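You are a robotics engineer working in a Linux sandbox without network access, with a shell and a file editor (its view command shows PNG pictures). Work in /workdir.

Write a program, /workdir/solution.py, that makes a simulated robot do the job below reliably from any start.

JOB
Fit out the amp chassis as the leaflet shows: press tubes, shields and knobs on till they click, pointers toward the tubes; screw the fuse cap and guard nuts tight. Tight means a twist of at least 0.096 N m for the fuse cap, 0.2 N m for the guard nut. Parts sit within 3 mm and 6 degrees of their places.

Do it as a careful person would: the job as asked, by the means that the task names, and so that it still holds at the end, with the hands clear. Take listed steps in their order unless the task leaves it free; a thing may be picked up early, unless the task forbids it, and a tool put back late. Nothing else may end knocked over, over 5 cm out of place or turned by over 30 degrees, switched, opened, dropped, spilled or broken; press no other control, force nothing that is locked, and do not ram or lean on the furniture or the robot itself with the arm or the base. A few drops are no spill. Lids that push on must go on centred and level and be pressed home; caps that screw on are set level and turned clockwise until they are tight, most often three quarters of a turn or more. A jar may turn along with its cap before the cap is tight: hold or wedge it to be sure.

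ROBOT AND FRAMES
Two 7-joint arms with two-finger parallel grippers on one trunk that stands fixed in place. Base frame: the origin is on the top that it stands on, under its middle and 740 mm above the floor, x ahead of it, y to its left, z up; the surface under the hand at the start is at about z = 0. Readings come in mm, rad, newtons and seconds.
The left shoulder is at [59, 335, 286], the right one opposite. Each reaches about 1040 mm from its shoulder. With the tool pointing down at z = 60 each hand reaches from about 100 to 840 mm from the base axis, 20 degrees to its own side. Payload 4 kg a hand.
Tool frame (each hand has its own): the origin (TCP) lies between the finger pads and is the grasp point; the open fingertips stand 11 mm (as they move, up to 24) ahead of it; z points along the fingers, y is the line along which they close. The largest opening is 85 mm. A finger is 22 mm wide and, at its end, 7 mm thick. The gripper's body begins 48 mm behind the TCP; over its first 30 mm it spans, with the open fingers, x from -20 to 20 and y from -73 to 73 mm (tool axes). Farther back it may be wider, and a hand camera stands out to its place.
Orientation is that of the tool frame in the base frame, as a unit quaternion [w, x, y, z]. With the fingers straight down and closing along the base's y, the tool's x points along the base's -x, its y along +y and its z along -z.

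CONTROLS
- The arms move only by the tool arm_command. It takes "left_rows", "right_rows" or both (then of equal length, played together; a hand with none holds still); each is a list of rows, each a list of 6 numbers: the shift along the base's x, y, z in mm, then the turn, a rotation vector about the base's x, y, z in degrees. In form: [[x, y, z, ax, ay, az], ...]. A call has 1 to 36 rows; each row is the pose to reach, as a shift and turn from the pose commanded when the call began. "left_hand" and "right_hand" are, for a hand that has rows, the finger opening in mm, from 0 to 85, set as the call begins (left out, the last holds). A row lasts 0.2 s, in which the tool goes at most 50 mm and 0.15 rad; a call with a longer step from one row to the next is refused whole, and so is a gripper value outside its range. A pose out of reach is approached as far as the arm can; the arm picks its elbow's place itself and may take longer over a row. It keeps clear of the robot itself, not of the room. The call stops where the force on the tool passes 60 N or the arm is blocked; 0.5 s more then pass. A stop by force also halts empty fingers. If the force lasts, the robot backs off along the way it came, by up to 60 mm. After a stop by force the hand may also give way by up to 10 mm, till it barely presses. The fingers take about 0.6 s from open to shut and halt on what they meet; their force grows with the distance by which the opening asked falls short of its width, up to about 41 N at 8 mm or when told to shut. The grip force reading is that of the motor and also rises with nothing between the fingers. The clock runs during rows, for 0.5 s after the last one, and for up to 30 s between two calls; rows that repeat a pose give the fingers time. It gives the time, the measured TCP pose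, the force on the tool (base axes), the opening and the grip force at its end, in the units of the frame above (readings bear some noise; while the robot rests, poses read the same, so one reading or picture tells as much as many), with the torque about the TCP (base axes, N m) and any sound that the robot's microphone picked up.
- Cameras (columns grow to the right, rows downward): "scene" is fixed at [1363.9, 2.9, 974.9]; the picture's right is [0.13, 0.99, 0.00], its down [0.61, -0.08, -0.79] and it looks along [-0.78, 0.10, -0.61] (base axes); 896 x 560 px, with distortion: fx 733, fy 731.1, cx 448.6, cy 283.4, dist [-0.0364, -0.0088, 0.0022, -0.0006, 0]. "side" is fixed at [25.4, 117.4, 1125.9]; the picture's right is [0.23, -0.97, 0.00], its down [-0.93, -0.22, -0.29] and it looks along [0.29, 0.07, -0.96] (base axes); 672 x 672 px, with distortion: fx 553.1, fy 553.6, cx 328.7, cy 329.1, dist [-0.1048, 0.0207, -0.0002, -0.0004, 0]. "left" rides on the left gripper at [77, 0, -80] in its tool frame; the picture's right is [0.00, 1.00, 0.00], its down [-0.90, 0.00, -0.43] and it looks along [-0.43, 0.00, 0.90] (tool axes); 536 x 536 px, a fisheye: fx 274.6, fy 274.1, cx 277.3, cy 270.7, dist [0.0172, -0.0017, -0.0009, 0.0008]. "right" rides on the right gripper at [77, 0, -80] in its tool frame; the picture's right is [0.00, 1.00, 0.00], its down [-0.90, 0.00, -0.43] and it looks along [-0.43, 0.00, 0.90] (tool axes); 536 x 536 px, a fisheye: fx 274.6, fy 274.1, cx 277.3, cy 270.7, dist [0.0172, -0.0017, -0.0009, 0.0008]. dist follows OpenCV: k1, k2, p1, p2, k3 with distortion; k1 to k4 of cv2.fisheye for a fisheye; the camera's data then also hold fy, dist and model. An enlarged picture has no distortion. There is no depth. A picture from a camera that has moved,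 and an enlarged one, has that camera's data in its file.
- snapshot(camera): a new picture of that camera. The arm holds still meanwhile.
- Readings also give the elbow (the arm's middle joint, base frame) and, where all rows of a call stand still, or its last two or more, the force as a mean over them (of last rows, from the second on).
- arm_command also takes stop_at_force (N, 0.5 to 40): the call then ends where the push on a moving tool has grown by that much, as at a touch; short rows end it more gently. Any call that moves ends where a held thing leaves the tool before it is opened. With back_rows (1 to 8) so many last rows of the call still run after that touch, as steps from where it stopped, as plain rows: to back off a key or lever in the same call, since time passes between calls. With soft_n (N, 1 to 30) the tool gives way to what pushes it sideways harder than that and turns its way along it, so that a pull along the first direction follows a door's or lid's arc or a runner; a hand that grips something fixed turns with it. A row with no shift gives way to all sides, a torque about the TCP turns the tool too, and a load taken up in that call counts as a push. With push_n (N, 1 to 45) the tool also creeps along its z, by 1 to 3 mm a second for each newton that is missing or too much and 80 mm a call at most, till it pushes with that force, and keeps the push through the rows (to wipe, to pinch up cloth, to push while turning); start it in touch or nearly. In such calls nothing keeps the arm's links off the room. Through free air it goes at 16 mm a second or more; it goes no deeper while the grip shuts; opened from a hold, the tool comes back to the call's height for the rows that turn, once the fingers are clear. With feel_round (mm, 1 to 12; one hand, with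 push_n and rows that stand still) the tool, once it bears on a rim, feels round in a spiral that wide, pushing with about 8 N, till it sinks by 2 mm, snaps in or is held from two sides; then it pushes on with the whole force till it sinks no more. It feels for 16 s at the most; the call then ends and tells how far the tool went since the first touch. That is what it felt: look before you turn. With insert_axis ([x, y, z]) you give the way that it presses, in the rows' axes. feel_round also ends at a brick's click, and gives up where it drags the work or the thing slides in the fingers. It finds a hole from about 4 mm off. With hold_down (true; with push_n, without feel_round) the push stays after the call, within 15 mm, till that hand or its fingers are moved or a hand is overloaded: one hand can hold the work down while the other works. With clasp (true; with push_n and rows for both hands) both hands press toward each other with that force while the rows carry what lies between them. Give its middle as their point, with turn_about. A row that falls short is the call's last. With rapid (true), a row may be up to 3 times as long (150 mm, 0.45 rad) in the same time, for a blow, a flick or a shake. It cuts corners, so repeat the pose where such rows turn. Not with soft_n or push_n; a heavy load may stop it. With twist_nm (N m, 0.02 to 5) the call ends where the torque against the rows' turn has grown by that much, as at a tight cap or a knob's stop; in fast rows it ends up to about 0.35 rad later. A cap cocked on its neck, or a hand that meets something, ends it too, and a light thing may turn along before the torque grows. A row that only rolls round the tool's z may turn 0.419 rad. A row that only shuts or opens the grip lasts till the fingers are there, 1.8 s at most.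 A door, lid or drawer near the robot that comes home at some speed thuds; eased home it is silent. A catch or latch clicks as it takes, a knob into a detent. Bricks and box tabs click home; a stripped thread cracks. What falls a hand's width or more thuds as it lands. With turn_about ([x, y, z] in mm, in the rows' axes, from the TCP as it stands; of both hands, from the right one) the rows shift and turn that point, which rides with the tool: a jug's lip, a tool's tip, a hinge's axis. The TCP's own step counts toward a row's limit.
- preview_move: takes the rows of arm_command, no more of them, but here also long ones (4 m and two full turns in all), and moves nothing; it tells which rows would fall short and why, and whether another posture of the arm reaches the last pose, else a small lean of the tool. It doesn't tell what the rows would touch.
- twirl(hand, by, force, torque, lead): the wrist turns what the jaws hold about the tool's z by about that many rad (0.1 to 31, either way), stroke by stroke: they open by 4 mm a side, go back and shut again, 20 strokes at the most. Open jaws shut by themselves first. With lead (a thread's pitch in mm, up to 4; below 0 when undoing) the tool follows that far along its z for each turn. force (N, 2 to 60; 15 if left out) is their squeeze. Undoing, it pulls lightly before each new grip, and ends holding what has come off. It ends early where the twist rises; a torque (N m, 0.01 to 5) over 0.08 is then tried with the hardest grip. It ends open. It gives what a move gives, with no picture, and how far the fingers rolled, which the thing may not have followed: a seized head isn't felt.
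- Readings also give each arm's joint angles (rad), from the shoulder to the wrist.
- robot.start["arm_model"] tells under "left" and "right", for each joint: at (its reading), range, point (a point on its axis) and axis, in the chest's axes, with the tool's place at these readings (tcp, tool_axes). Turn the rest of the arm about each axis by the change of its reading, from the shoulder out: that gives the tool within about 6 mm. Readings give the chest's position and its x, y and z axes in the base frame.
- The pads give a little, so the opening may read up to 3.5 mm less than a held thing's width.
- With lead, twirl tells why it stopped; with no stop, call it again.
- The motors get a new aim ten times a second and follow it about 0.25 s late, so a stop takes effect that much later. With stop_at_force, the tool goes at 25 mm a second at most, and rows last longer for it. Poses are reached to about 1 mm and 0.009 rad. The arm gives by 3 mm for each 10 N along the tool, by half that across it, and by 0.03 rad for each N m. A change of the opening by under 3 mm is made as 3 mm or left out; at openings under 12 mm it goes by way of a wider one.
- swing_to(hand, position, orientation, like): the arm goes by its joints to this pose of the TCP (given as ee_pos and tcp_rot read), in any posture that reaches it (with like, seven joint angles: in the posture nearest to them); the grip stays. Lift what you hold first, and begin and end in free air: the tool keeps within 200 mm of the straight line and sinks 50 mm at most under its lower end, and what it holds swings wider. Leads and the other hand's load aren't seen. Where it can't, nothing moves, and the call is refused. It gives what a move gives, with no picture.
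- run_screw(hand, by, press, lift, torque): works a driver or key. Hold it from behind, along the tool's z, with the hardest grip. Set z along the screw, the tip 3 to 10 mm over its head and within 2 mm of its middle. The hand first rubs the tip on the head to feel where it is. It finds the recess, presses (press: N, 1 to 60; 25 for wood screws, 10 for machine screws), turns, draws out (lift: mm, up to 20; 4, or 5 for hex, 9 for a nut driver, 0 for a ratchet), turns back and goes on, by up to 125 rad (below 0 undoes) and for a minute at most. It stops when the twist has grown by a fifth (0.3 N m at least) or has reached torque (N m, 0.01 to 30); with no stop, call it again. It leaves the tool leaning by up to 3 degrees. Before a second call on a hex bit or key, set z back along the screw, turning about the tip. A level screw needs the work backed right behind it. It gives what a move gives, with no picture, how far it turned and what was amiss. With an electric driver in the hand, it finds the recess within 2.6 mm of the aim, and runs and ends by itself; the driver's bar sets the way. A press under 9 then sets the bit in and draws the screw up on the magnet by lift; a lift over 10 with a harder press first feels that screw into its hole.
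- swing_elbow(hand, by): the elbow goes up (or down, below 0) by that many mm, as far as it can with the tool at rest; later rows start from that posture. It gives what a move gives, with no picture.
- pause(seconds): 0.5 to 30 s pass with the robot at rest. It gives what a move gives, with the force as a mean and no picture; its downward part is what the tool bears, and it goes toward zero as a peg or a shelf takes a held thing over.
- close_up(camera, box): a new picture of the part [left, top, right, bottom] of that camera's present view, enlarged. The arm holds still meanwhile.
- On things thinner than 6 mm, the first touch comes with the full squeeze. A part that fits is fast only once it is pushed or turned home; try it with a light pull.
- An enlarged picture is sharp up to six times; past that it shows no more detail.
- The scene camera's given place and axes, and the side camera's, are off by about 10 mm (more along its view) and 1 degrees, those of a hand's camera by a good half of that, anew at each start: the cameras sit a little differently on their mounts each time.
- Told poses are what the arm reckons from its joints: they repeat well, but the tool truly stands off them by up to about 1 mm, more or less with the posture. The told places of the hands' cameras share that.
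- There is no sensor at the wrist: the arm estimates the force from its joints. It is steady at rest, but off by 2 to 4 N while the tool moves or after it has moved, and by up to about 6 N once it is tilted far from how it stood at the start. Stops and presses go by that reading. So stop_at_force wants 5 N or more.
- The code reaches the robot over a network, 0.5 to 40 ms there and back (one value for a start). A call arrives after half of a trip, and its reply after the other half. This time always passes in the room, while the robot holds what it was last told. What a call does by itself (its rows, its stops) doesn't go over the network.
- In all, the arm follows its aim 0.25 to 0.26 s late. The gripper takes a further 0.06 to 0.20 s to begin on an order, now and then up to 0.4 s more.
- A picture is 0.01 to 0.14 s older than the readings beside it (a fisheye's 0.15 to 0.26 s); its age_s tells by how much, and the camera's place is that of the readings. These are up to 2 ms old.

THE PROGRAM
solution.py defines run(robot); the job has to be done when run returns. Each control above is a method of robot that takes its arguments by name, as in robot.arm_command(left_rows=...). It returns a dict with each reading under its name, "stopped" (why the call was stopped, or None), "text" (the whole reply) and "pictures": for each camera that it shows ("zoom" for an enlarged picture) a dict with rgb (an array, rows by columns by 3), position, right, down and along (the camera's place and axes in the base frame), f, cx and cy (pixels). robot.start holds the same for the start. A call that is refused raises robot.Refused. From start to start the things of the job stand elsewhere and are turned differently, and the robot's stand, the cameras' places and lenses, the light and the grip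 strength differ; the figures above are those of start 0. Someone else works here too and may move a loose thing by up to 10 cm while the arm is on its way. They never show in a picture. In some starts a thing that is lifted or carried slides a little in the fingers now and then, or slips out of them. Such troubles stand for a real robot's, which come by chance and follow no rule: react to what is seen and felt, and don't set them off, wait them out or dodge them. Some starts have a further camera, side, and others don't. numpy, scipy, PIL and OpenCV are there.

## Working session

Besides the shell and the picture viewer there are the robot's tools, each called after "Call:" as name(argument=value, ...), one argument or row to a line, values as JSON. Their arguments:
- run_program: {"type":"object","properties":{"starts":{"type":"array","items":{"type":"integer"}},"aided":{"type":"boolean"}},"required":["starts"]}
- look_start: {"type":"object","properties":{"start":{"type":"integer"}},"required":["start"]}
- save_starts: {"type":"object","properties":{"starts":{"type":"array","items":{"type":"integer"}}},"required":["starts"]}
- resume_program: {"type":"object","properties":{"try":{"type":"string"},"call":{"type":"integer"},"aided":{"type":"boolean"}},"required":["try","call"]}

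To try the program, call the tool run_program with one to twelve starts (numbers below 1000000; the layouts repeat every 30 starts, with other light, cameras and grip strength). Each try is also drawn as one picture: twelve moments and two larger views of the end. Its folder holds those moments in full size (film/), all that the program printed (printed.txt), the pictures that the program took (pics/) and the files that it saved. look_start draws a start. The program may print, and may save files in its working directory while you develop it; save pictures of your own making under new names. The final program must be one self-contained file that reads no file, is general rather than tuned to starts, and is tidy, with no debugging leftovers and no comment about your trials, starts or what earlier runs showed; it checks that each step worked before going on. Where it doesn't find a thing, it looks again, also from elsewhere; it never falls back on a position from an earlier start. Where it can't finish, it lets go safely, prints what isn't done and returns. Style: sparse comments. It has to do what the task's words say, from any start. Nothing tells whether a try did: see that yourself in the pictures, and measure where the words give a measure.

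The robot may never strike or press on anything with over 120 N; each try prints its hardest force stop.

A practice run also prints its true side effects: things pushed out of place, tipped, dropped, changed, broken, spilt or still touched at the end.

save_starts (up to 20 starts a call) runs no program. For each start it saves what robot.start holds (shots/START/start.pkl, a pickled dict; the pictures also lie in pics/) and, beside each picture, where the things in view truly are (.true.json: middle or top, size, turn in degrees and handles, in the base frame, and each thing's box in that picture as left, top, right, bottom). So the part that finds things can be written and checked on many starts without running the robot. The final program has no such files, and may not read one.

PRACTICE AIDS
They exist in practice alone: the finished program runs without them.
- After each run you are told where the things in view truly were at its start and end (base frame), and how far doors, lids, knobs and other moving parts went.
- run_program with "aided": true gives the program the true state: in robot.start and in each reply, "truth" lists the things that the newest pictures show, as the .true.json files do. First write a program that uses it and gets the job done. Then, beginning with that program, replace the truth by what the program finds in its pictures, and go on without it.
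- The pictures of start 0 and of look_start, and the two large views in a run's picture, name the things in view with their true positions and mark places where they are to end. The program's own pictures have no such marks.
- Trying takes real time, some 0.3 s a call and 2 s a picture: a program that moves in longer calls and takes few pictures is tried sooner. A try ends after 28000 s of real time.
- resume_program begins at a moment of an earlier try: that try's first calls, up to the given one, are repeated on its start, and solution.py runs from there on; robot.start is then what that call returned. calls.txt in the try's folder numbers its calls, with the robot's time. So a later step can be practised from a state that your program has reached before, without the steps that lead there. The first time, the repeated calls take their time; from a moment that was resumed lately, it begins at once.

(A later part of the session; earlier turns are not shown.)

```bash
cd /workdir && tail -5 train.log && ps aux | grep train.py | head && ls -la . dev && wc -l dev/p*.py
```

```text
499 80 319.5 35.5 46.1 26.8 26.7 14.2 6.8 6.3 3.6 7.6 11.6 14.8 14.7 11.0 40.8 18.7 8.1 9.9 16.3
999 162 264.5 26.5 37.4 22.1 23.5 16.4 4.8 3.0 1.9 5.2 10.4 14.9 14.2 8.9 33.0 16.8 4.7 6.1 14.6
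1499 237 232.8 26.8 39.1 18.2 23.3 15.4 4.0 2.8 2.0 2.5 5.6 9.3 10.1 9.3 27.6 13.1 2.9 7.1 13.6
1999 358 217.7 20.5 35.9 15.7 22.9 11.8 4.0 3.4 2.1 2.5 8.2 11.7 8.1 9.5 27.4 12.7 4.1 4.0 13.5
2499 492 226.9 21.9 36.8 16.9 24.5 13.4 3.5 6.6 1.9 2.2 9.0 14.5 7.1 7.0 28.2 11.3 4.3 4.4 13.5
agent     4196  0.0  0.0   4324  2684 ?        S    02:43   0:00 grep train.py
.:
total 270488
drwxr-xr-x  8 agent agent      4096 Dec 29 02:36 .
drwxr-xr-x 22 root  root       4096 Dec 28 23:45 ..
-rw-r--r--  1 agent agent 273838867 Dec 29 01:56 data_a.pkl
drwxr-xr-x  2 agent agent      4096 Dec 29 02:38 dev
-rw-r--r--  1 agent agent   1528470 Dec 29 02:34 net0.pkl
-rw-r--r--  1 agent agent   1528470 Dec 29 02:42 net1.pkl
drwxr-xr-x  2 agent agent      4096 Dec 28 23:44 pics
drwxr-xr-x 51 agent agent      4096 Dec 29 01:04 runs
drwxr-xr-x 32 agent agent      4096 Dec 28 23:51 shots
-rw-r--r--  1 agent agent     25812 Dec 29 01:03 solution.py
drwxr-xr-x  3 agent agent      4096 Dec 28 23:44 start0
-rw-r--r--  1 agent agent       482 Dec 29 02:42 train.log
drwxr-xr-x  2 agent agent      4096 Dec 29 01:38 view

dev:
total 480
drwxr-xr-x 2 agent agent   4096 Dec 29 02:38 .
drwxr-xr-x 8 agent agent   4096 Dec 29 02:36 ..
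-rw-r--r-- 1 agent agent   2557 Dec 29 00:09 ba.py
-rw-r--r-- 1 agent agent   2951 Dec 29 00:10 ba2.py
-rw-r--r-- 1 agent agent   3027 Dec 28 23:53 base0.py
-rw-r--r-- 1 agent agent   3435 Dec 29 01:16 cal.py
-rw-r--r-- 1 agent agent   2528 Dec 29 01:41 chassisX.npy
-rw-r--r-- 1 agent agent   2172 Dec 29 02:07 d.py
-rw-r--r-- 1 agent agent  58781 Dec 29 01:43 db0.pkl
-rw-r--r-- 1 agent agent  58815 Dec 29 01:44 db1.pkl
-rw-r--r-- 1 agent agent   2162 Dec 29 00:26 e10.py
-rw-r--r-- 1 agent agent   4597 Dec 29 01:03 e11.py
-rw-r--r-- 1 agent agent   1305 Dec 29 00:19 exp_common.py
-rw-r--r-- 1 agent agent   1621 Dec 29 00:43 fake.py
-rw-r--r-- 1 agent agent  25447 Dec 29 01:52 fix.pkl
-rw-r--r-- 1 agent agent   4400 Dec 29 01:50 fixfit.py
-rw-r--r-- 1 agent agent   3824 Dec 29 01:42 lab0.py
-rw-r--r-- 1 agent agent   1357 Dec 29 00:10 meas.py
-rw-r--r-- 1 agent agent    826 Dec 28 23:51 mont.py
-rw-r--r-- 1 agent agent   1267 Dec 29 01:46 mos.py
-rw-r--r-- 1 agent agent    457 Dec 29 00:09 mount0.pkl
-rw-r--r-- 1 agent agent   5437 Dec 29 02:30 nn.py
-rw-r--r-- 1 agent agent   1424 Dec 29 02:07 old_p2_cam.py
-rw-r--r-- 1 agent agent   5951 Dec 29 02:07 p1_core.py
-rw-r--r-- 1 agent agent   1424 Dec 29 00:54 p2_cam.py
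-rw-r--r-- 1 agent agent   8252 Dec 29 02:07 p3_world.py
-rw-r--r-- 1 agent agent   8504 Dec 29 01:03 p4_arm.py
-rw-r--r-- 1 agent agent  11892 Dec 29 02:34 p5_sight.py
-rw-r--r-- 1 agent agent   6701 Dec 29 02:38 p6_plan.py
-rw-r--r-- 1 agent agent   3873 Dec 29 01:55 pack.py
-rw-r--r-- 1 agent agent   2202 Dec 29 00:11 poses0.pkl
-rw-r--r-- 1 agent agent   2638 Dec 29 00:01 rig0.py
-rw-r--r-- 1 agent agent   1093 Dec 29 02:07 s.py
-rw-r--r-- 1 agent agent 141235 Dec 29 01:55 scenes.pkl
-rw-r--r-- 1 agent agent   1060 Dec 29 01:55 scenes0.py
-rw-r--r-- 1 agent agent    526 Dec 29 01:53 shapes.pkl
-rwxr-xr-x 1 agent agent    487 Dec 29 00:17 show.sh
-rw-r--r-- 1 agent agent   7465 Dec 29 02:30 train.py
-rw-r--r-- 1 agent agent    247 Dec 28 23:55 truth.py
-rw-r--r-- 1 agent agent    734 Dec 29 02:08 val.py
  176 dev/p1_core.py
   32 dev/p2_cam.py
  156 dev/p3_world.py
  174 dev/p4_arm.py
  233 dev/p5_sight.py
  130 dev/p6_plan.py
   62 dev/pack.py
  963 total
```

```bash
cd /workdir && cat dev/p1_core.py dev/p2_cam.py dev/p3_world.py
```

```text
import base64
import functools
import io
import itertools
import lzma

import cv2
import numpy as np
from scipy.spatial.transform import Rotation
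from scipy.special import expit

cv2.setNumThreads(1)
UP = np.array([0.0, 0.0, 1.0])
DOWN = np.diag([-1.0, 1.0, -1.0])
HANDS = ("left", "right")


class Trouble(Exception):
    """A step did not work."""


# ---------------------------------------------------------------- frames

def vec(*a):
    return np.array(a, float)


def unit(v):
    return v / (np.linalg.norm(v, axis=-1, keepdims=True) + 1e-12)


def norm(v):
    return np.linalg.norm(v, axis=-1)


def turn(axis, degrees=None):
    v = np.asarray(axis, float) if degrees is None else unit(np.asarray(axis, float)) * np.radians(degrees)
    return Rotation.from_rotvec(v).as_matrix()


def rotvec(R):
    return Rotation.from_matrix(R).as_rotvec()


def frame(p=(0, 0, 0), R=None):
    T = np.eye(4)
    T[:3, 3] = p
    if R is not None:
        T[:3, :3] = R
    return T


def flat_frame(x, y, yaw, z=0.0):
    return frame((x, y, z), turn(UP, yaw))


def inv(T):
    return frame(-T[:3, :3].T @ T[:3, 3], T[:3, :3].T)


def apply(T, P):
    return np.asarray(P, float) @ T[:3, :3].T + T[:3, 3]


def shifted(T, d):
    return frame(T[:3, 3] + d, T[:3, :3])


def tool_frame(p, z, y):
    z = unit(z)
    y = unit(y - z * (y @ z))
    return frame(p, np.column_stack([np.cross(y, z), y, z]))


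def axis_frame(p, z):
    return tool_frame(p, z, np.cross(z, UP) if abs(z[2]) < 0.95 * norm(z) else vec(0, 1, 0))


def angle(a, b):
    return np.degrees(np.arccos(np.clip(np.sum(unit(a) * unit(b), -1), -1, 1)))


def yaw_of(T):
    return np.degrees(np.arctan2(T[1, 0], T[0, 0]))


def wrap(degrees):
    return (degrees + 180.0) % 360.0 - 180.0


def blend(A, B, s):
    return frame(A[:3, 3] + s * (B[:3, 3] - A[:3, 3]), turn(s * rotvec(B[:3, :3] @ A[:3, :3].T)) @ A[:3, :3])


def spin(axis, a):
    """Rotation matrices about the y (1) or z (2) axis for an array of angles."""
    R = np.zeros(np.shape(a) + (3, 3))
    i, j = (0, 1) if axis == 2 else (2, 0)
    R[..., axis, axis] = 1
    R[..., i, i] = R[..., j, j] = np.cos(a)
    R[..., j, i] = np.sin(a)
    R[..., i, j] = -np.sin(a)
    return R


# ---------------------------------------------------------------- kinematics

class Kinematics:
    """A shoulder-elbow-wrist arm, from the model that the robot tells."""

    def __init__(self, model, chest):
        P = np.array(model["point"] + [model["tcp"]], float) + chest
        A = unit(np.array(model["axis"], float))
        tool = np.array(model["tool_axes"], float).T
        for i in range(7):
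            R = turn(-A[i] * model["at"][i])
            P[i + 1:] = (P[i + 1:] - P[i]) @ R.T + P[i]
            A[i + 1:] = A[i + 1:] @ R.T
            tool = R @ tool
        self.kind = np.abs(A).argmax(1)
        self.sign = np.sign(A[np.arange(7), self.kind])
        self.base, self.links, self.tool = P[0], np.diff(P, axis=0), np.round(tool)
        self.shoulder = vec(P[0, 0], P[0, 1], P[1, 2])
        self.upper, self.fore, self.hand = P[3, 2] - P[1, 2], P[5, 2] - P[3, 2], P[7, 2] - P[5, 2]
        self.low, self.high = np.array(model["range"]).T

    def forward(self, q):
        """Points on the joints and the TCP, joint axes and the tool's axes; q may be a batch."""
        q = np.asarray(q, float)
        R = np.broadcast_to(np.eye(3), q.shape[:-1] + (3, 3))
        P, A = [np.broadcast_to(self.base, q.shape[:-1] + (3,))], []
        for i in range(7):
            A.append(R[..., self.kind[i]] * self.sign[i])
            R = R @ spin(self.kind[i], self.sign[i] * q[..., i])
            P.append(P[-1] + R @ self.links[i])
        return np.stack(P, -2), np.stack(A, -2), R @ self.tool

    def slack(self, q):
        return np.minimum(q - self.low, self.high - q).min(-1)

    def track(self, q, T, rounds=4):
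        """The postures nearest to q that put the tool at T."""
        q = np.array(q, float)
        for _ in range(rounds):
            P, A, R = self.forward(q)
            J = np.concatenate([np.cross(A, P[..., 7:, :] - P[..., :7, :]) / 300, A], -1)
            e = np.concatenate([(T[:3, 3] - P[..., 7, :]) / 300,
                                np.cross(R.swapaxes(-1, -2), T[:3, :3].T).sum(-2) / 2], -1)
            q += (J @ np.linalg.solve(J.swapaxes(-1, -2) @ J + 1e-4 * np.eye(6), e[..., None]))[..., 0]
        return q, norm(e) < 0.01

    def postures(self, T, swivels=(0, -20, 20, -40, 40, -60, 60, -80, 80)):
        """Postures within the joint limits for a tool pose, and how far their elbows swing out."""
        reach = T[:3, 3] - self.hand * T[:3, 2] - self.shoulder
        d = norm(reach)
        along = (self.upper ** 2 - self.fore ** 2 + d * d) / (2 * d)
        if d > self.upper + self.fore - 12 or abs(along) >= self.upper:
            return np.zeros((0, 7)), np.zeros(0)
        n = reach / d
        a = unit(UP - n * n[2])
        s = np.radians(np.array(swivels, float))[:, None]
        elbow = along * n + np.sqrt(self.upper ** 2 - along ** 2) * (a * np.cos(s) + np.cross(n, a) * np.sin(s))
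        u, f = unit(elbow), unit(reach - elbow)
        out = []
        for b1, b2 in itertools.product((1, -1), (1, -1)):
            q1, q2 = np.arctan2(b1 * u[:, 1], b1 * u[:, 0]), b1 * np.arccos(u[:, 2])
            R = spin(2, q1) @ spin(1, q2)
            g = np.einsum("nji,nj->ni", R, f)
            q3, q4 = np.arctan2(g[:, 1], g[:, 0]), np.arccos(np.clip(g[:, 2], -1, 1))
            M = (R @ spin(2, q3) @ spin(1, q4)).swapaxes(1, 2) @ T[:3, :3] @ self.tool.T
            q5, q6 = np.arctan2(b2 * M[:, 1, 2], b2 * M[:, 0, 2]), b2 * np.arccos(np.clip(M[:, 2, 2], -1, 1))
            q7 = np.arctan2(b2 * M[:, 2, 1], -b2 * M[:, 2, 0])
            out.append(np.column_stack([q1, q2, q3, q4, q5, q6, q7]) * self.sign)
        q, swing = np.concatenate(out), np.tile(np.abs(s[:, 0]), 4)
        ok = self.slack(q) > 0.04
        return q[ok], swing[ok]


# ---------------------------------------------------------------- cameras

MOUNT = frame((77, 0, -80), np.column_stack([(0, 1, 0), unit(vec(-0.9026, 0, -0.4305)), unit(vec(-0.4305, 0, 0.9026))]))
AIM = -0.14


class View:
    """An enlarged picture from a hand's camera (x right, y down, z ahead) and the tool's pose at the time."""

    def __init__(self, picture, mount):
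        axes = np.column_stack([picture["right"], picture["down"], picture["along"]])
        self.tool = frame(picture["position"], Rotation.from_matrix(axes).as_matrix()) @ inv(MOUNT)
        self.pose = self.tool @ mount
        self.rgb, self.f, self.c = picture["rgb"], picture["f"], vec(picture["cx"], picture["cy"]) - 0.5

    def project(self, P):
        X = (P - self.pose[:3, 3]) @ self.pose[:3, :3]
        return X[..., :2] / np.maximum(X[..., 2:], 1.0) * self.f + self.c

    def inside(self, uv, border=3):
        return ((uv > border) & (uv < len(self.rgb) - 1 - border)).all(-1)


def pixels(image, uv):
    """Bilinear samples of an image at any array of points."""
    flat = np.ascontiguousarray(uv, np.float32).reshape(-1, 2)
    n = len(flat)
    flat = np.concatenate([flat, np.zeros((-n % 256 or 256, 2), np.float32)]).reshape(-1, 256, 2)
    out = cv2.remap(image, flat, None, cv2.INTER_LINEAR, borderMode=cv2.BORDER_REPLICATE)
    return out.reshape((-1,) + image.shape[2:])[:n].reshape(uv.shape[:-1] + image.shape[2:])


# ---------------------------------------------------------------- things

def box(x0, x1, y0, y1, z0, z1):
    return (x0 + x1) / 2, (y0 + y1) / 2, (z0 + z1) / 2, (x1 - x0) / 2, (y1 - y0) / 2, (z1 - z0) / 2, 0


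def post(z0, z1, r, x=0, y=0):
    return x, y, (z0 + z1) / 2, 0, 0, (z1 - z0) / 2, r


def ring(r, n, z=0.0, x=0.0, y=0.0):
    a = np.arange(n) * 2 * np.pi / n
    return np.column_stack([x + r * np.cos(a), y + r * np.sin(a), np.full(n, z)])


def lathe(*profile, at=(0, 0)):
    return np.vstack([ring(r, 24, z, *at) for z, r in profile])


def plate(x0, x1, y0, y1, z):
    corners = np.array([(x0, y0, z), (x1, y0, z), (x1, y1, z), (x0, y1, z)], float)
    return np.linspace(corners, np.roll(corners, 1, 0), 12, endpoint=False).reshape(-1, 3)


DECK = 54
OCTALS, COLLARS = [(58, 114), (58, 62), (58, 10)], [(-16, 45), (-16, 105), (-16, 165)]
STUDS, SHAFTS, HOLDER = [(58, 184), (58, -60)], [(-78, -80), (-78, -15), (-78, 50)], (-72, -160)

# A part's frame has its origin in its foot and z toward its top; a knob points along x.
# The leaflet's frame has z out of its face and x up the sheet.
SOLIDS = {
    "power tube": [post(0, 13, 10), post(13, 37, 16.5), post(37, 86, 15), post(86, 94, 10)],
    "rectifier": [post(0, 13, 10), post(13, 52, 16.5), post(52, 80, 19), post(80, 103, 13)],
    "preamp tube": [post(0, 6, 6.5), post(6, 51, 10.5), post(51, 59, 6)],
    "shield": [post(0, 62.5, 16)],
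    "guard nut": [post(0, 4, 7.5), post(4, 13, 12.5)],
    "fuse cap": [post(0, 23, 12.2)],
    "fuse": [post(0, 32, 3)],
    "knob": [post(0, 10, 11.5), box(-13, 6, -5.6, 5.6, 9, 21), box(6, 19, -3.5, 3.5, 9, 21)],
    "guard": [box(-23, 23, -85, 85, 100, 115), box(-23, 23, 82, 85, 0, 115), box(-23, 23, -85, -82, 0, 115),
              box(-23, 23, 85, 138, 0, 2), box(-23, 23, -138, -85, 0, 2)],
    "chassis": [box(-105, 105, -210, 210, 0, DECK), box(3, 107, -212, -114, DECK, 132),
                box(-48, 9, -100, -36, DECK, 108), post(DECK, 68, 10, *HOLDER), post(68, 75, 6.5, *HOLDER),
                post(DECK, 64, 7, -72, -193), *[post(DECK, 68, 17, *s) for s in OCTALS],
                *[post(DECK, 72, 13, *s) for s in COLLARS], *[post(DECK, 74, 3, *s) for s in STUDS],
                *[post(DECK, 70, 3, *s) for s in SHAFTS]],
    "tube tray": [box(-108, 108, -98, 98, 0, 8), box(-30, 88, -95, 95, 8, 24)],
    "parts tray": [box(-143, 143, -93, 93, 0, 8), post(8, 21, 9, 30, 65)],
    "cable tray": [box(-183, 183, -59, 59, 0, 8), box(-130, 130, -50, 50, 8, 13),
                   box(-172, -130, -55, 55, 8, 21), box(130, 172, -55, 55, 8, 21)],
    "bin": [box(-154, 154, -68, 68, 0, 100)],
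    "leaflet": [box(-5, 305, -212, 212, -165, 0)],
    "table": [box(-2000, 2000, -2000, 2000, -100, 0)],
    "trunk": [post(0, 100, 46, 5), box(-130, 45, -40, 40, 80, 140), box(-170, 0, -30, 30, 140, 700)],
}

# What the network outlines of each thing: its layer, and points whose hull is the outline.
PIECES = {
    "power tube": [("power", lathe((13, 16.3), (37, 16.3), (80, 14.7), (90, 10), (94, 3))), ("foot", lathe((1, 10), (13, 10)))],
    "rectifier": [("rectifier", lathe((13, 16.3), (66.5, 18.8), (76.5, 17), (93.5, 12), (99.5, 8), (103, 2))),
                  ("foot", lathe((1, 10), (13, 10)))],
    "preamp tube": [("preamp", lathe((6, 8), (8.5, 10.5), (46.5, 10.5), (51.5, 8), (55, 3))), ("foot", lathe((0, 6.5), (14, 6.5)))],
    "shield": [("shield", lathe((0, 15.7), (59, 15.7), (62.5, 13))), ("foot", lathe((0, 15.7), (13, 15.7)))],
    "guard nut": [("nut", lathe((4, 12.5), (13, 12.5))), ("foot", lathe((0, 7.5), (4, 7.5)))],
    "fuse cap": [("cap", lathe((0, 12), (23, 12.2))), ("foot", lathe((0, 12), (5, 12)))],
    "fuse": [("fuse", lathe((0, 3.2), (32, 3.2)))],
    "knob": [("knob", np.array([(x, s * y, z) for x, y in ((-13, 5.3), (0, 5.6), (19, 1.2)) for s in (-1, 1) for z in (9, 21)])),
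             ("foot", lathe((0, 11.5), (9.5, 10)))],
    "guard": [("guard", plate(-23, 23, -85, 85, 115)), ("flange", plate(-23, 23, 85, 138, 1.5)),
              ("flange", plate(-23, 23, -138, -85, 1.5))],
    "chassis": [("deck", plate(-105, 105, -210, 210, DECK)),
                *[("socket", lathe((56.2, 19.6), (68, 14), at=s)) for s in OCTALS],
                *[("socket", lathe((55, 17.6), (72, 13), at=s)) for s in COLLARS],
                *[("socket", lathe((55, 9), (70, 5), at=s)) for s in SHAFTS],
                *[("socket", lathe((55, 4.5), (74, 4.5), at=s)) for s in STUDS],
                ("socket", lathe((55, 10), (66, 10), (75, 6.4), at=HOLDER))],
    "tube tray": [("felt", plate(-105, 105, -95, 95, 8)), ("block", plate(-30.3, 88.3, -95, 95, 23))],
    "parts tray": [("felt", plate(-140, 140, -90, 90, 8))],
    "cable tray": [("felt", plate(-180, 180, -56, 56, 8))],
    "bin": [("bin", plate(-151, 151, -64, 64, 83))],
    "leaflet": [("leaflet", plate(0, 301.5, -210.6, 210.6, 0))],
}
PARTS = {"power tube": 2, "rectifier": 1, "guard": 1, "guard nut": 2, "preamp tube": 3, "shield": 3, "fuse": 1, "fuse cap": 1, "knob": 3}
LAYERS = list(dict.fromkeys(layer for pieces in PIECES.values() for layer, _ in pieces)) + ["core"]
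LEAFLET = frame((0, 0, 4.7), turn((0, 1, 0), -60.1))


class Thing:
    """Boxes and upright cylinders in a frame."""

    def __init__(self, kind, pose, solids=None):
        self.kind, self.pose = kind, pose
        self.solids = S = np.array(solids or SOLIDS[kind], float)
        half = S[:, 3:6] + S[:, 6:] * (1, 1, 0)
        self.low, self.high = (S[:, :3] - half).min(0), (S[:, :3] + half).max(0)

    @property
    def middle(self):
        return apply(self.pose, (0, 0, self.high[2] / 2))

    @property
    def axis(self):
        return self.pose[:3, 2]

    def distance(self, P, reach=90):
        """Signed distance of points, exact up to reach."""
        L, S = (P - self.pose[:3, 3]) @ self.pose[:3, :3], self.solids
        d = np.maximum(self.low - L, L - self.high).max(-1)
        near = d < reach
        q = np.abs(L[near][:, None] - S[:, :3]) - S[:, 3:6]
        x, y, z = q[..., 0], q[..., 1], q[..., 2]
        side = np.hypot(np.maximum(x, 0), np.maximum(y, 0)) + np.minimum(np.maximum(x, y), 0) - S[:, 6]
        d[near] = (np.hypot(np.maximum(side, 0), np.maximum(z, 0)) + np.minimum(np.maximum(side, z), 0)).min(-1)
        return d

    def skin(self):
        """Points on the surface, in the thing's frame."""
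        out = []
        for x, y, z, a, b, c, r in self.solids:
            steps = [np.linspace(-h, h, int(h / 9) + 2) for h in (a, b, c)]
            flat = ring(r, 8) if r else list(itertools.product(*steps[:2]))
            out += [(x + p[0], y + p[1], z + h) for p in flat for h in steps[2]]
        return np.array(out)


def clearance(P, radii, things, reach=25):
    """The least gap between sets of balls and the things, exact up to reach."""
    gap = np.full(P.shape[:-2], float(reach))
    centre = P.mean(-2)
    size = (norm(P - centre[..., None, :]) + radii).max(-1)
    for thing in things:
        near = thing.distance(centre, 0) < size + reach
        if near.any():
            gap[near] = np.minimum(gap[near], (thing.distance(P[near], reach + radii) - radii).min(-1))
    return gap


def tip(width):
    """How far the fingertips stand ahead of the TCP."""
    return np.sqrt(57.5 ** 2 - (width / 2 - 5.7) ** 2) - 33


@functools.lru_cache(64)
def hand_balls(width):
    """The gripper as rows of x, y, z and radius in the tool frame."""
    w, t = width / 2, tip(width)
    finger = [(x, w + y, t - z, 0) for x in (-11, -4, 4, 11) for y in (0, 7.5) for z in (0, 6, 13, 21, 30)]
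    for a, b, x, r in (((w + 7, t - 12), (w + 7, t - 32), 6, 5.5), ((w + 14, t - 39), (w + 24, t - 47), 8, 8),
                       ((w + 24, t - 47), (53 + 0.24 * w, -62 - 0.56 * w), 8, 9), ((w + 4, t - 48), (13, -62), 12, 7.5)):
        finger += [(s * x, *p, r) for p in np.linspace(a, b, 3) for s in (-1, 1)]
    finger += [(0, 23, -68, 20), (0, 36, -88, 20), (-42, 5, -92, 14), (-42, 5, -108, 14), (58, 28, -155, 22)]
    body = [(0, 0, -68, 20), (80, 0, -94, 22), (80, 0, -104, 22), (50, 0, -112, 15), (58, 0, -155, 22),
            *[(*p, 12) for p in ring(28, 8, -111)], *[(0, 0, z, 42) for z in (-140, -170, -200)]]
    return np.vstack([finger, np.array(finger) * (1, -1, 1, 1), body])
```

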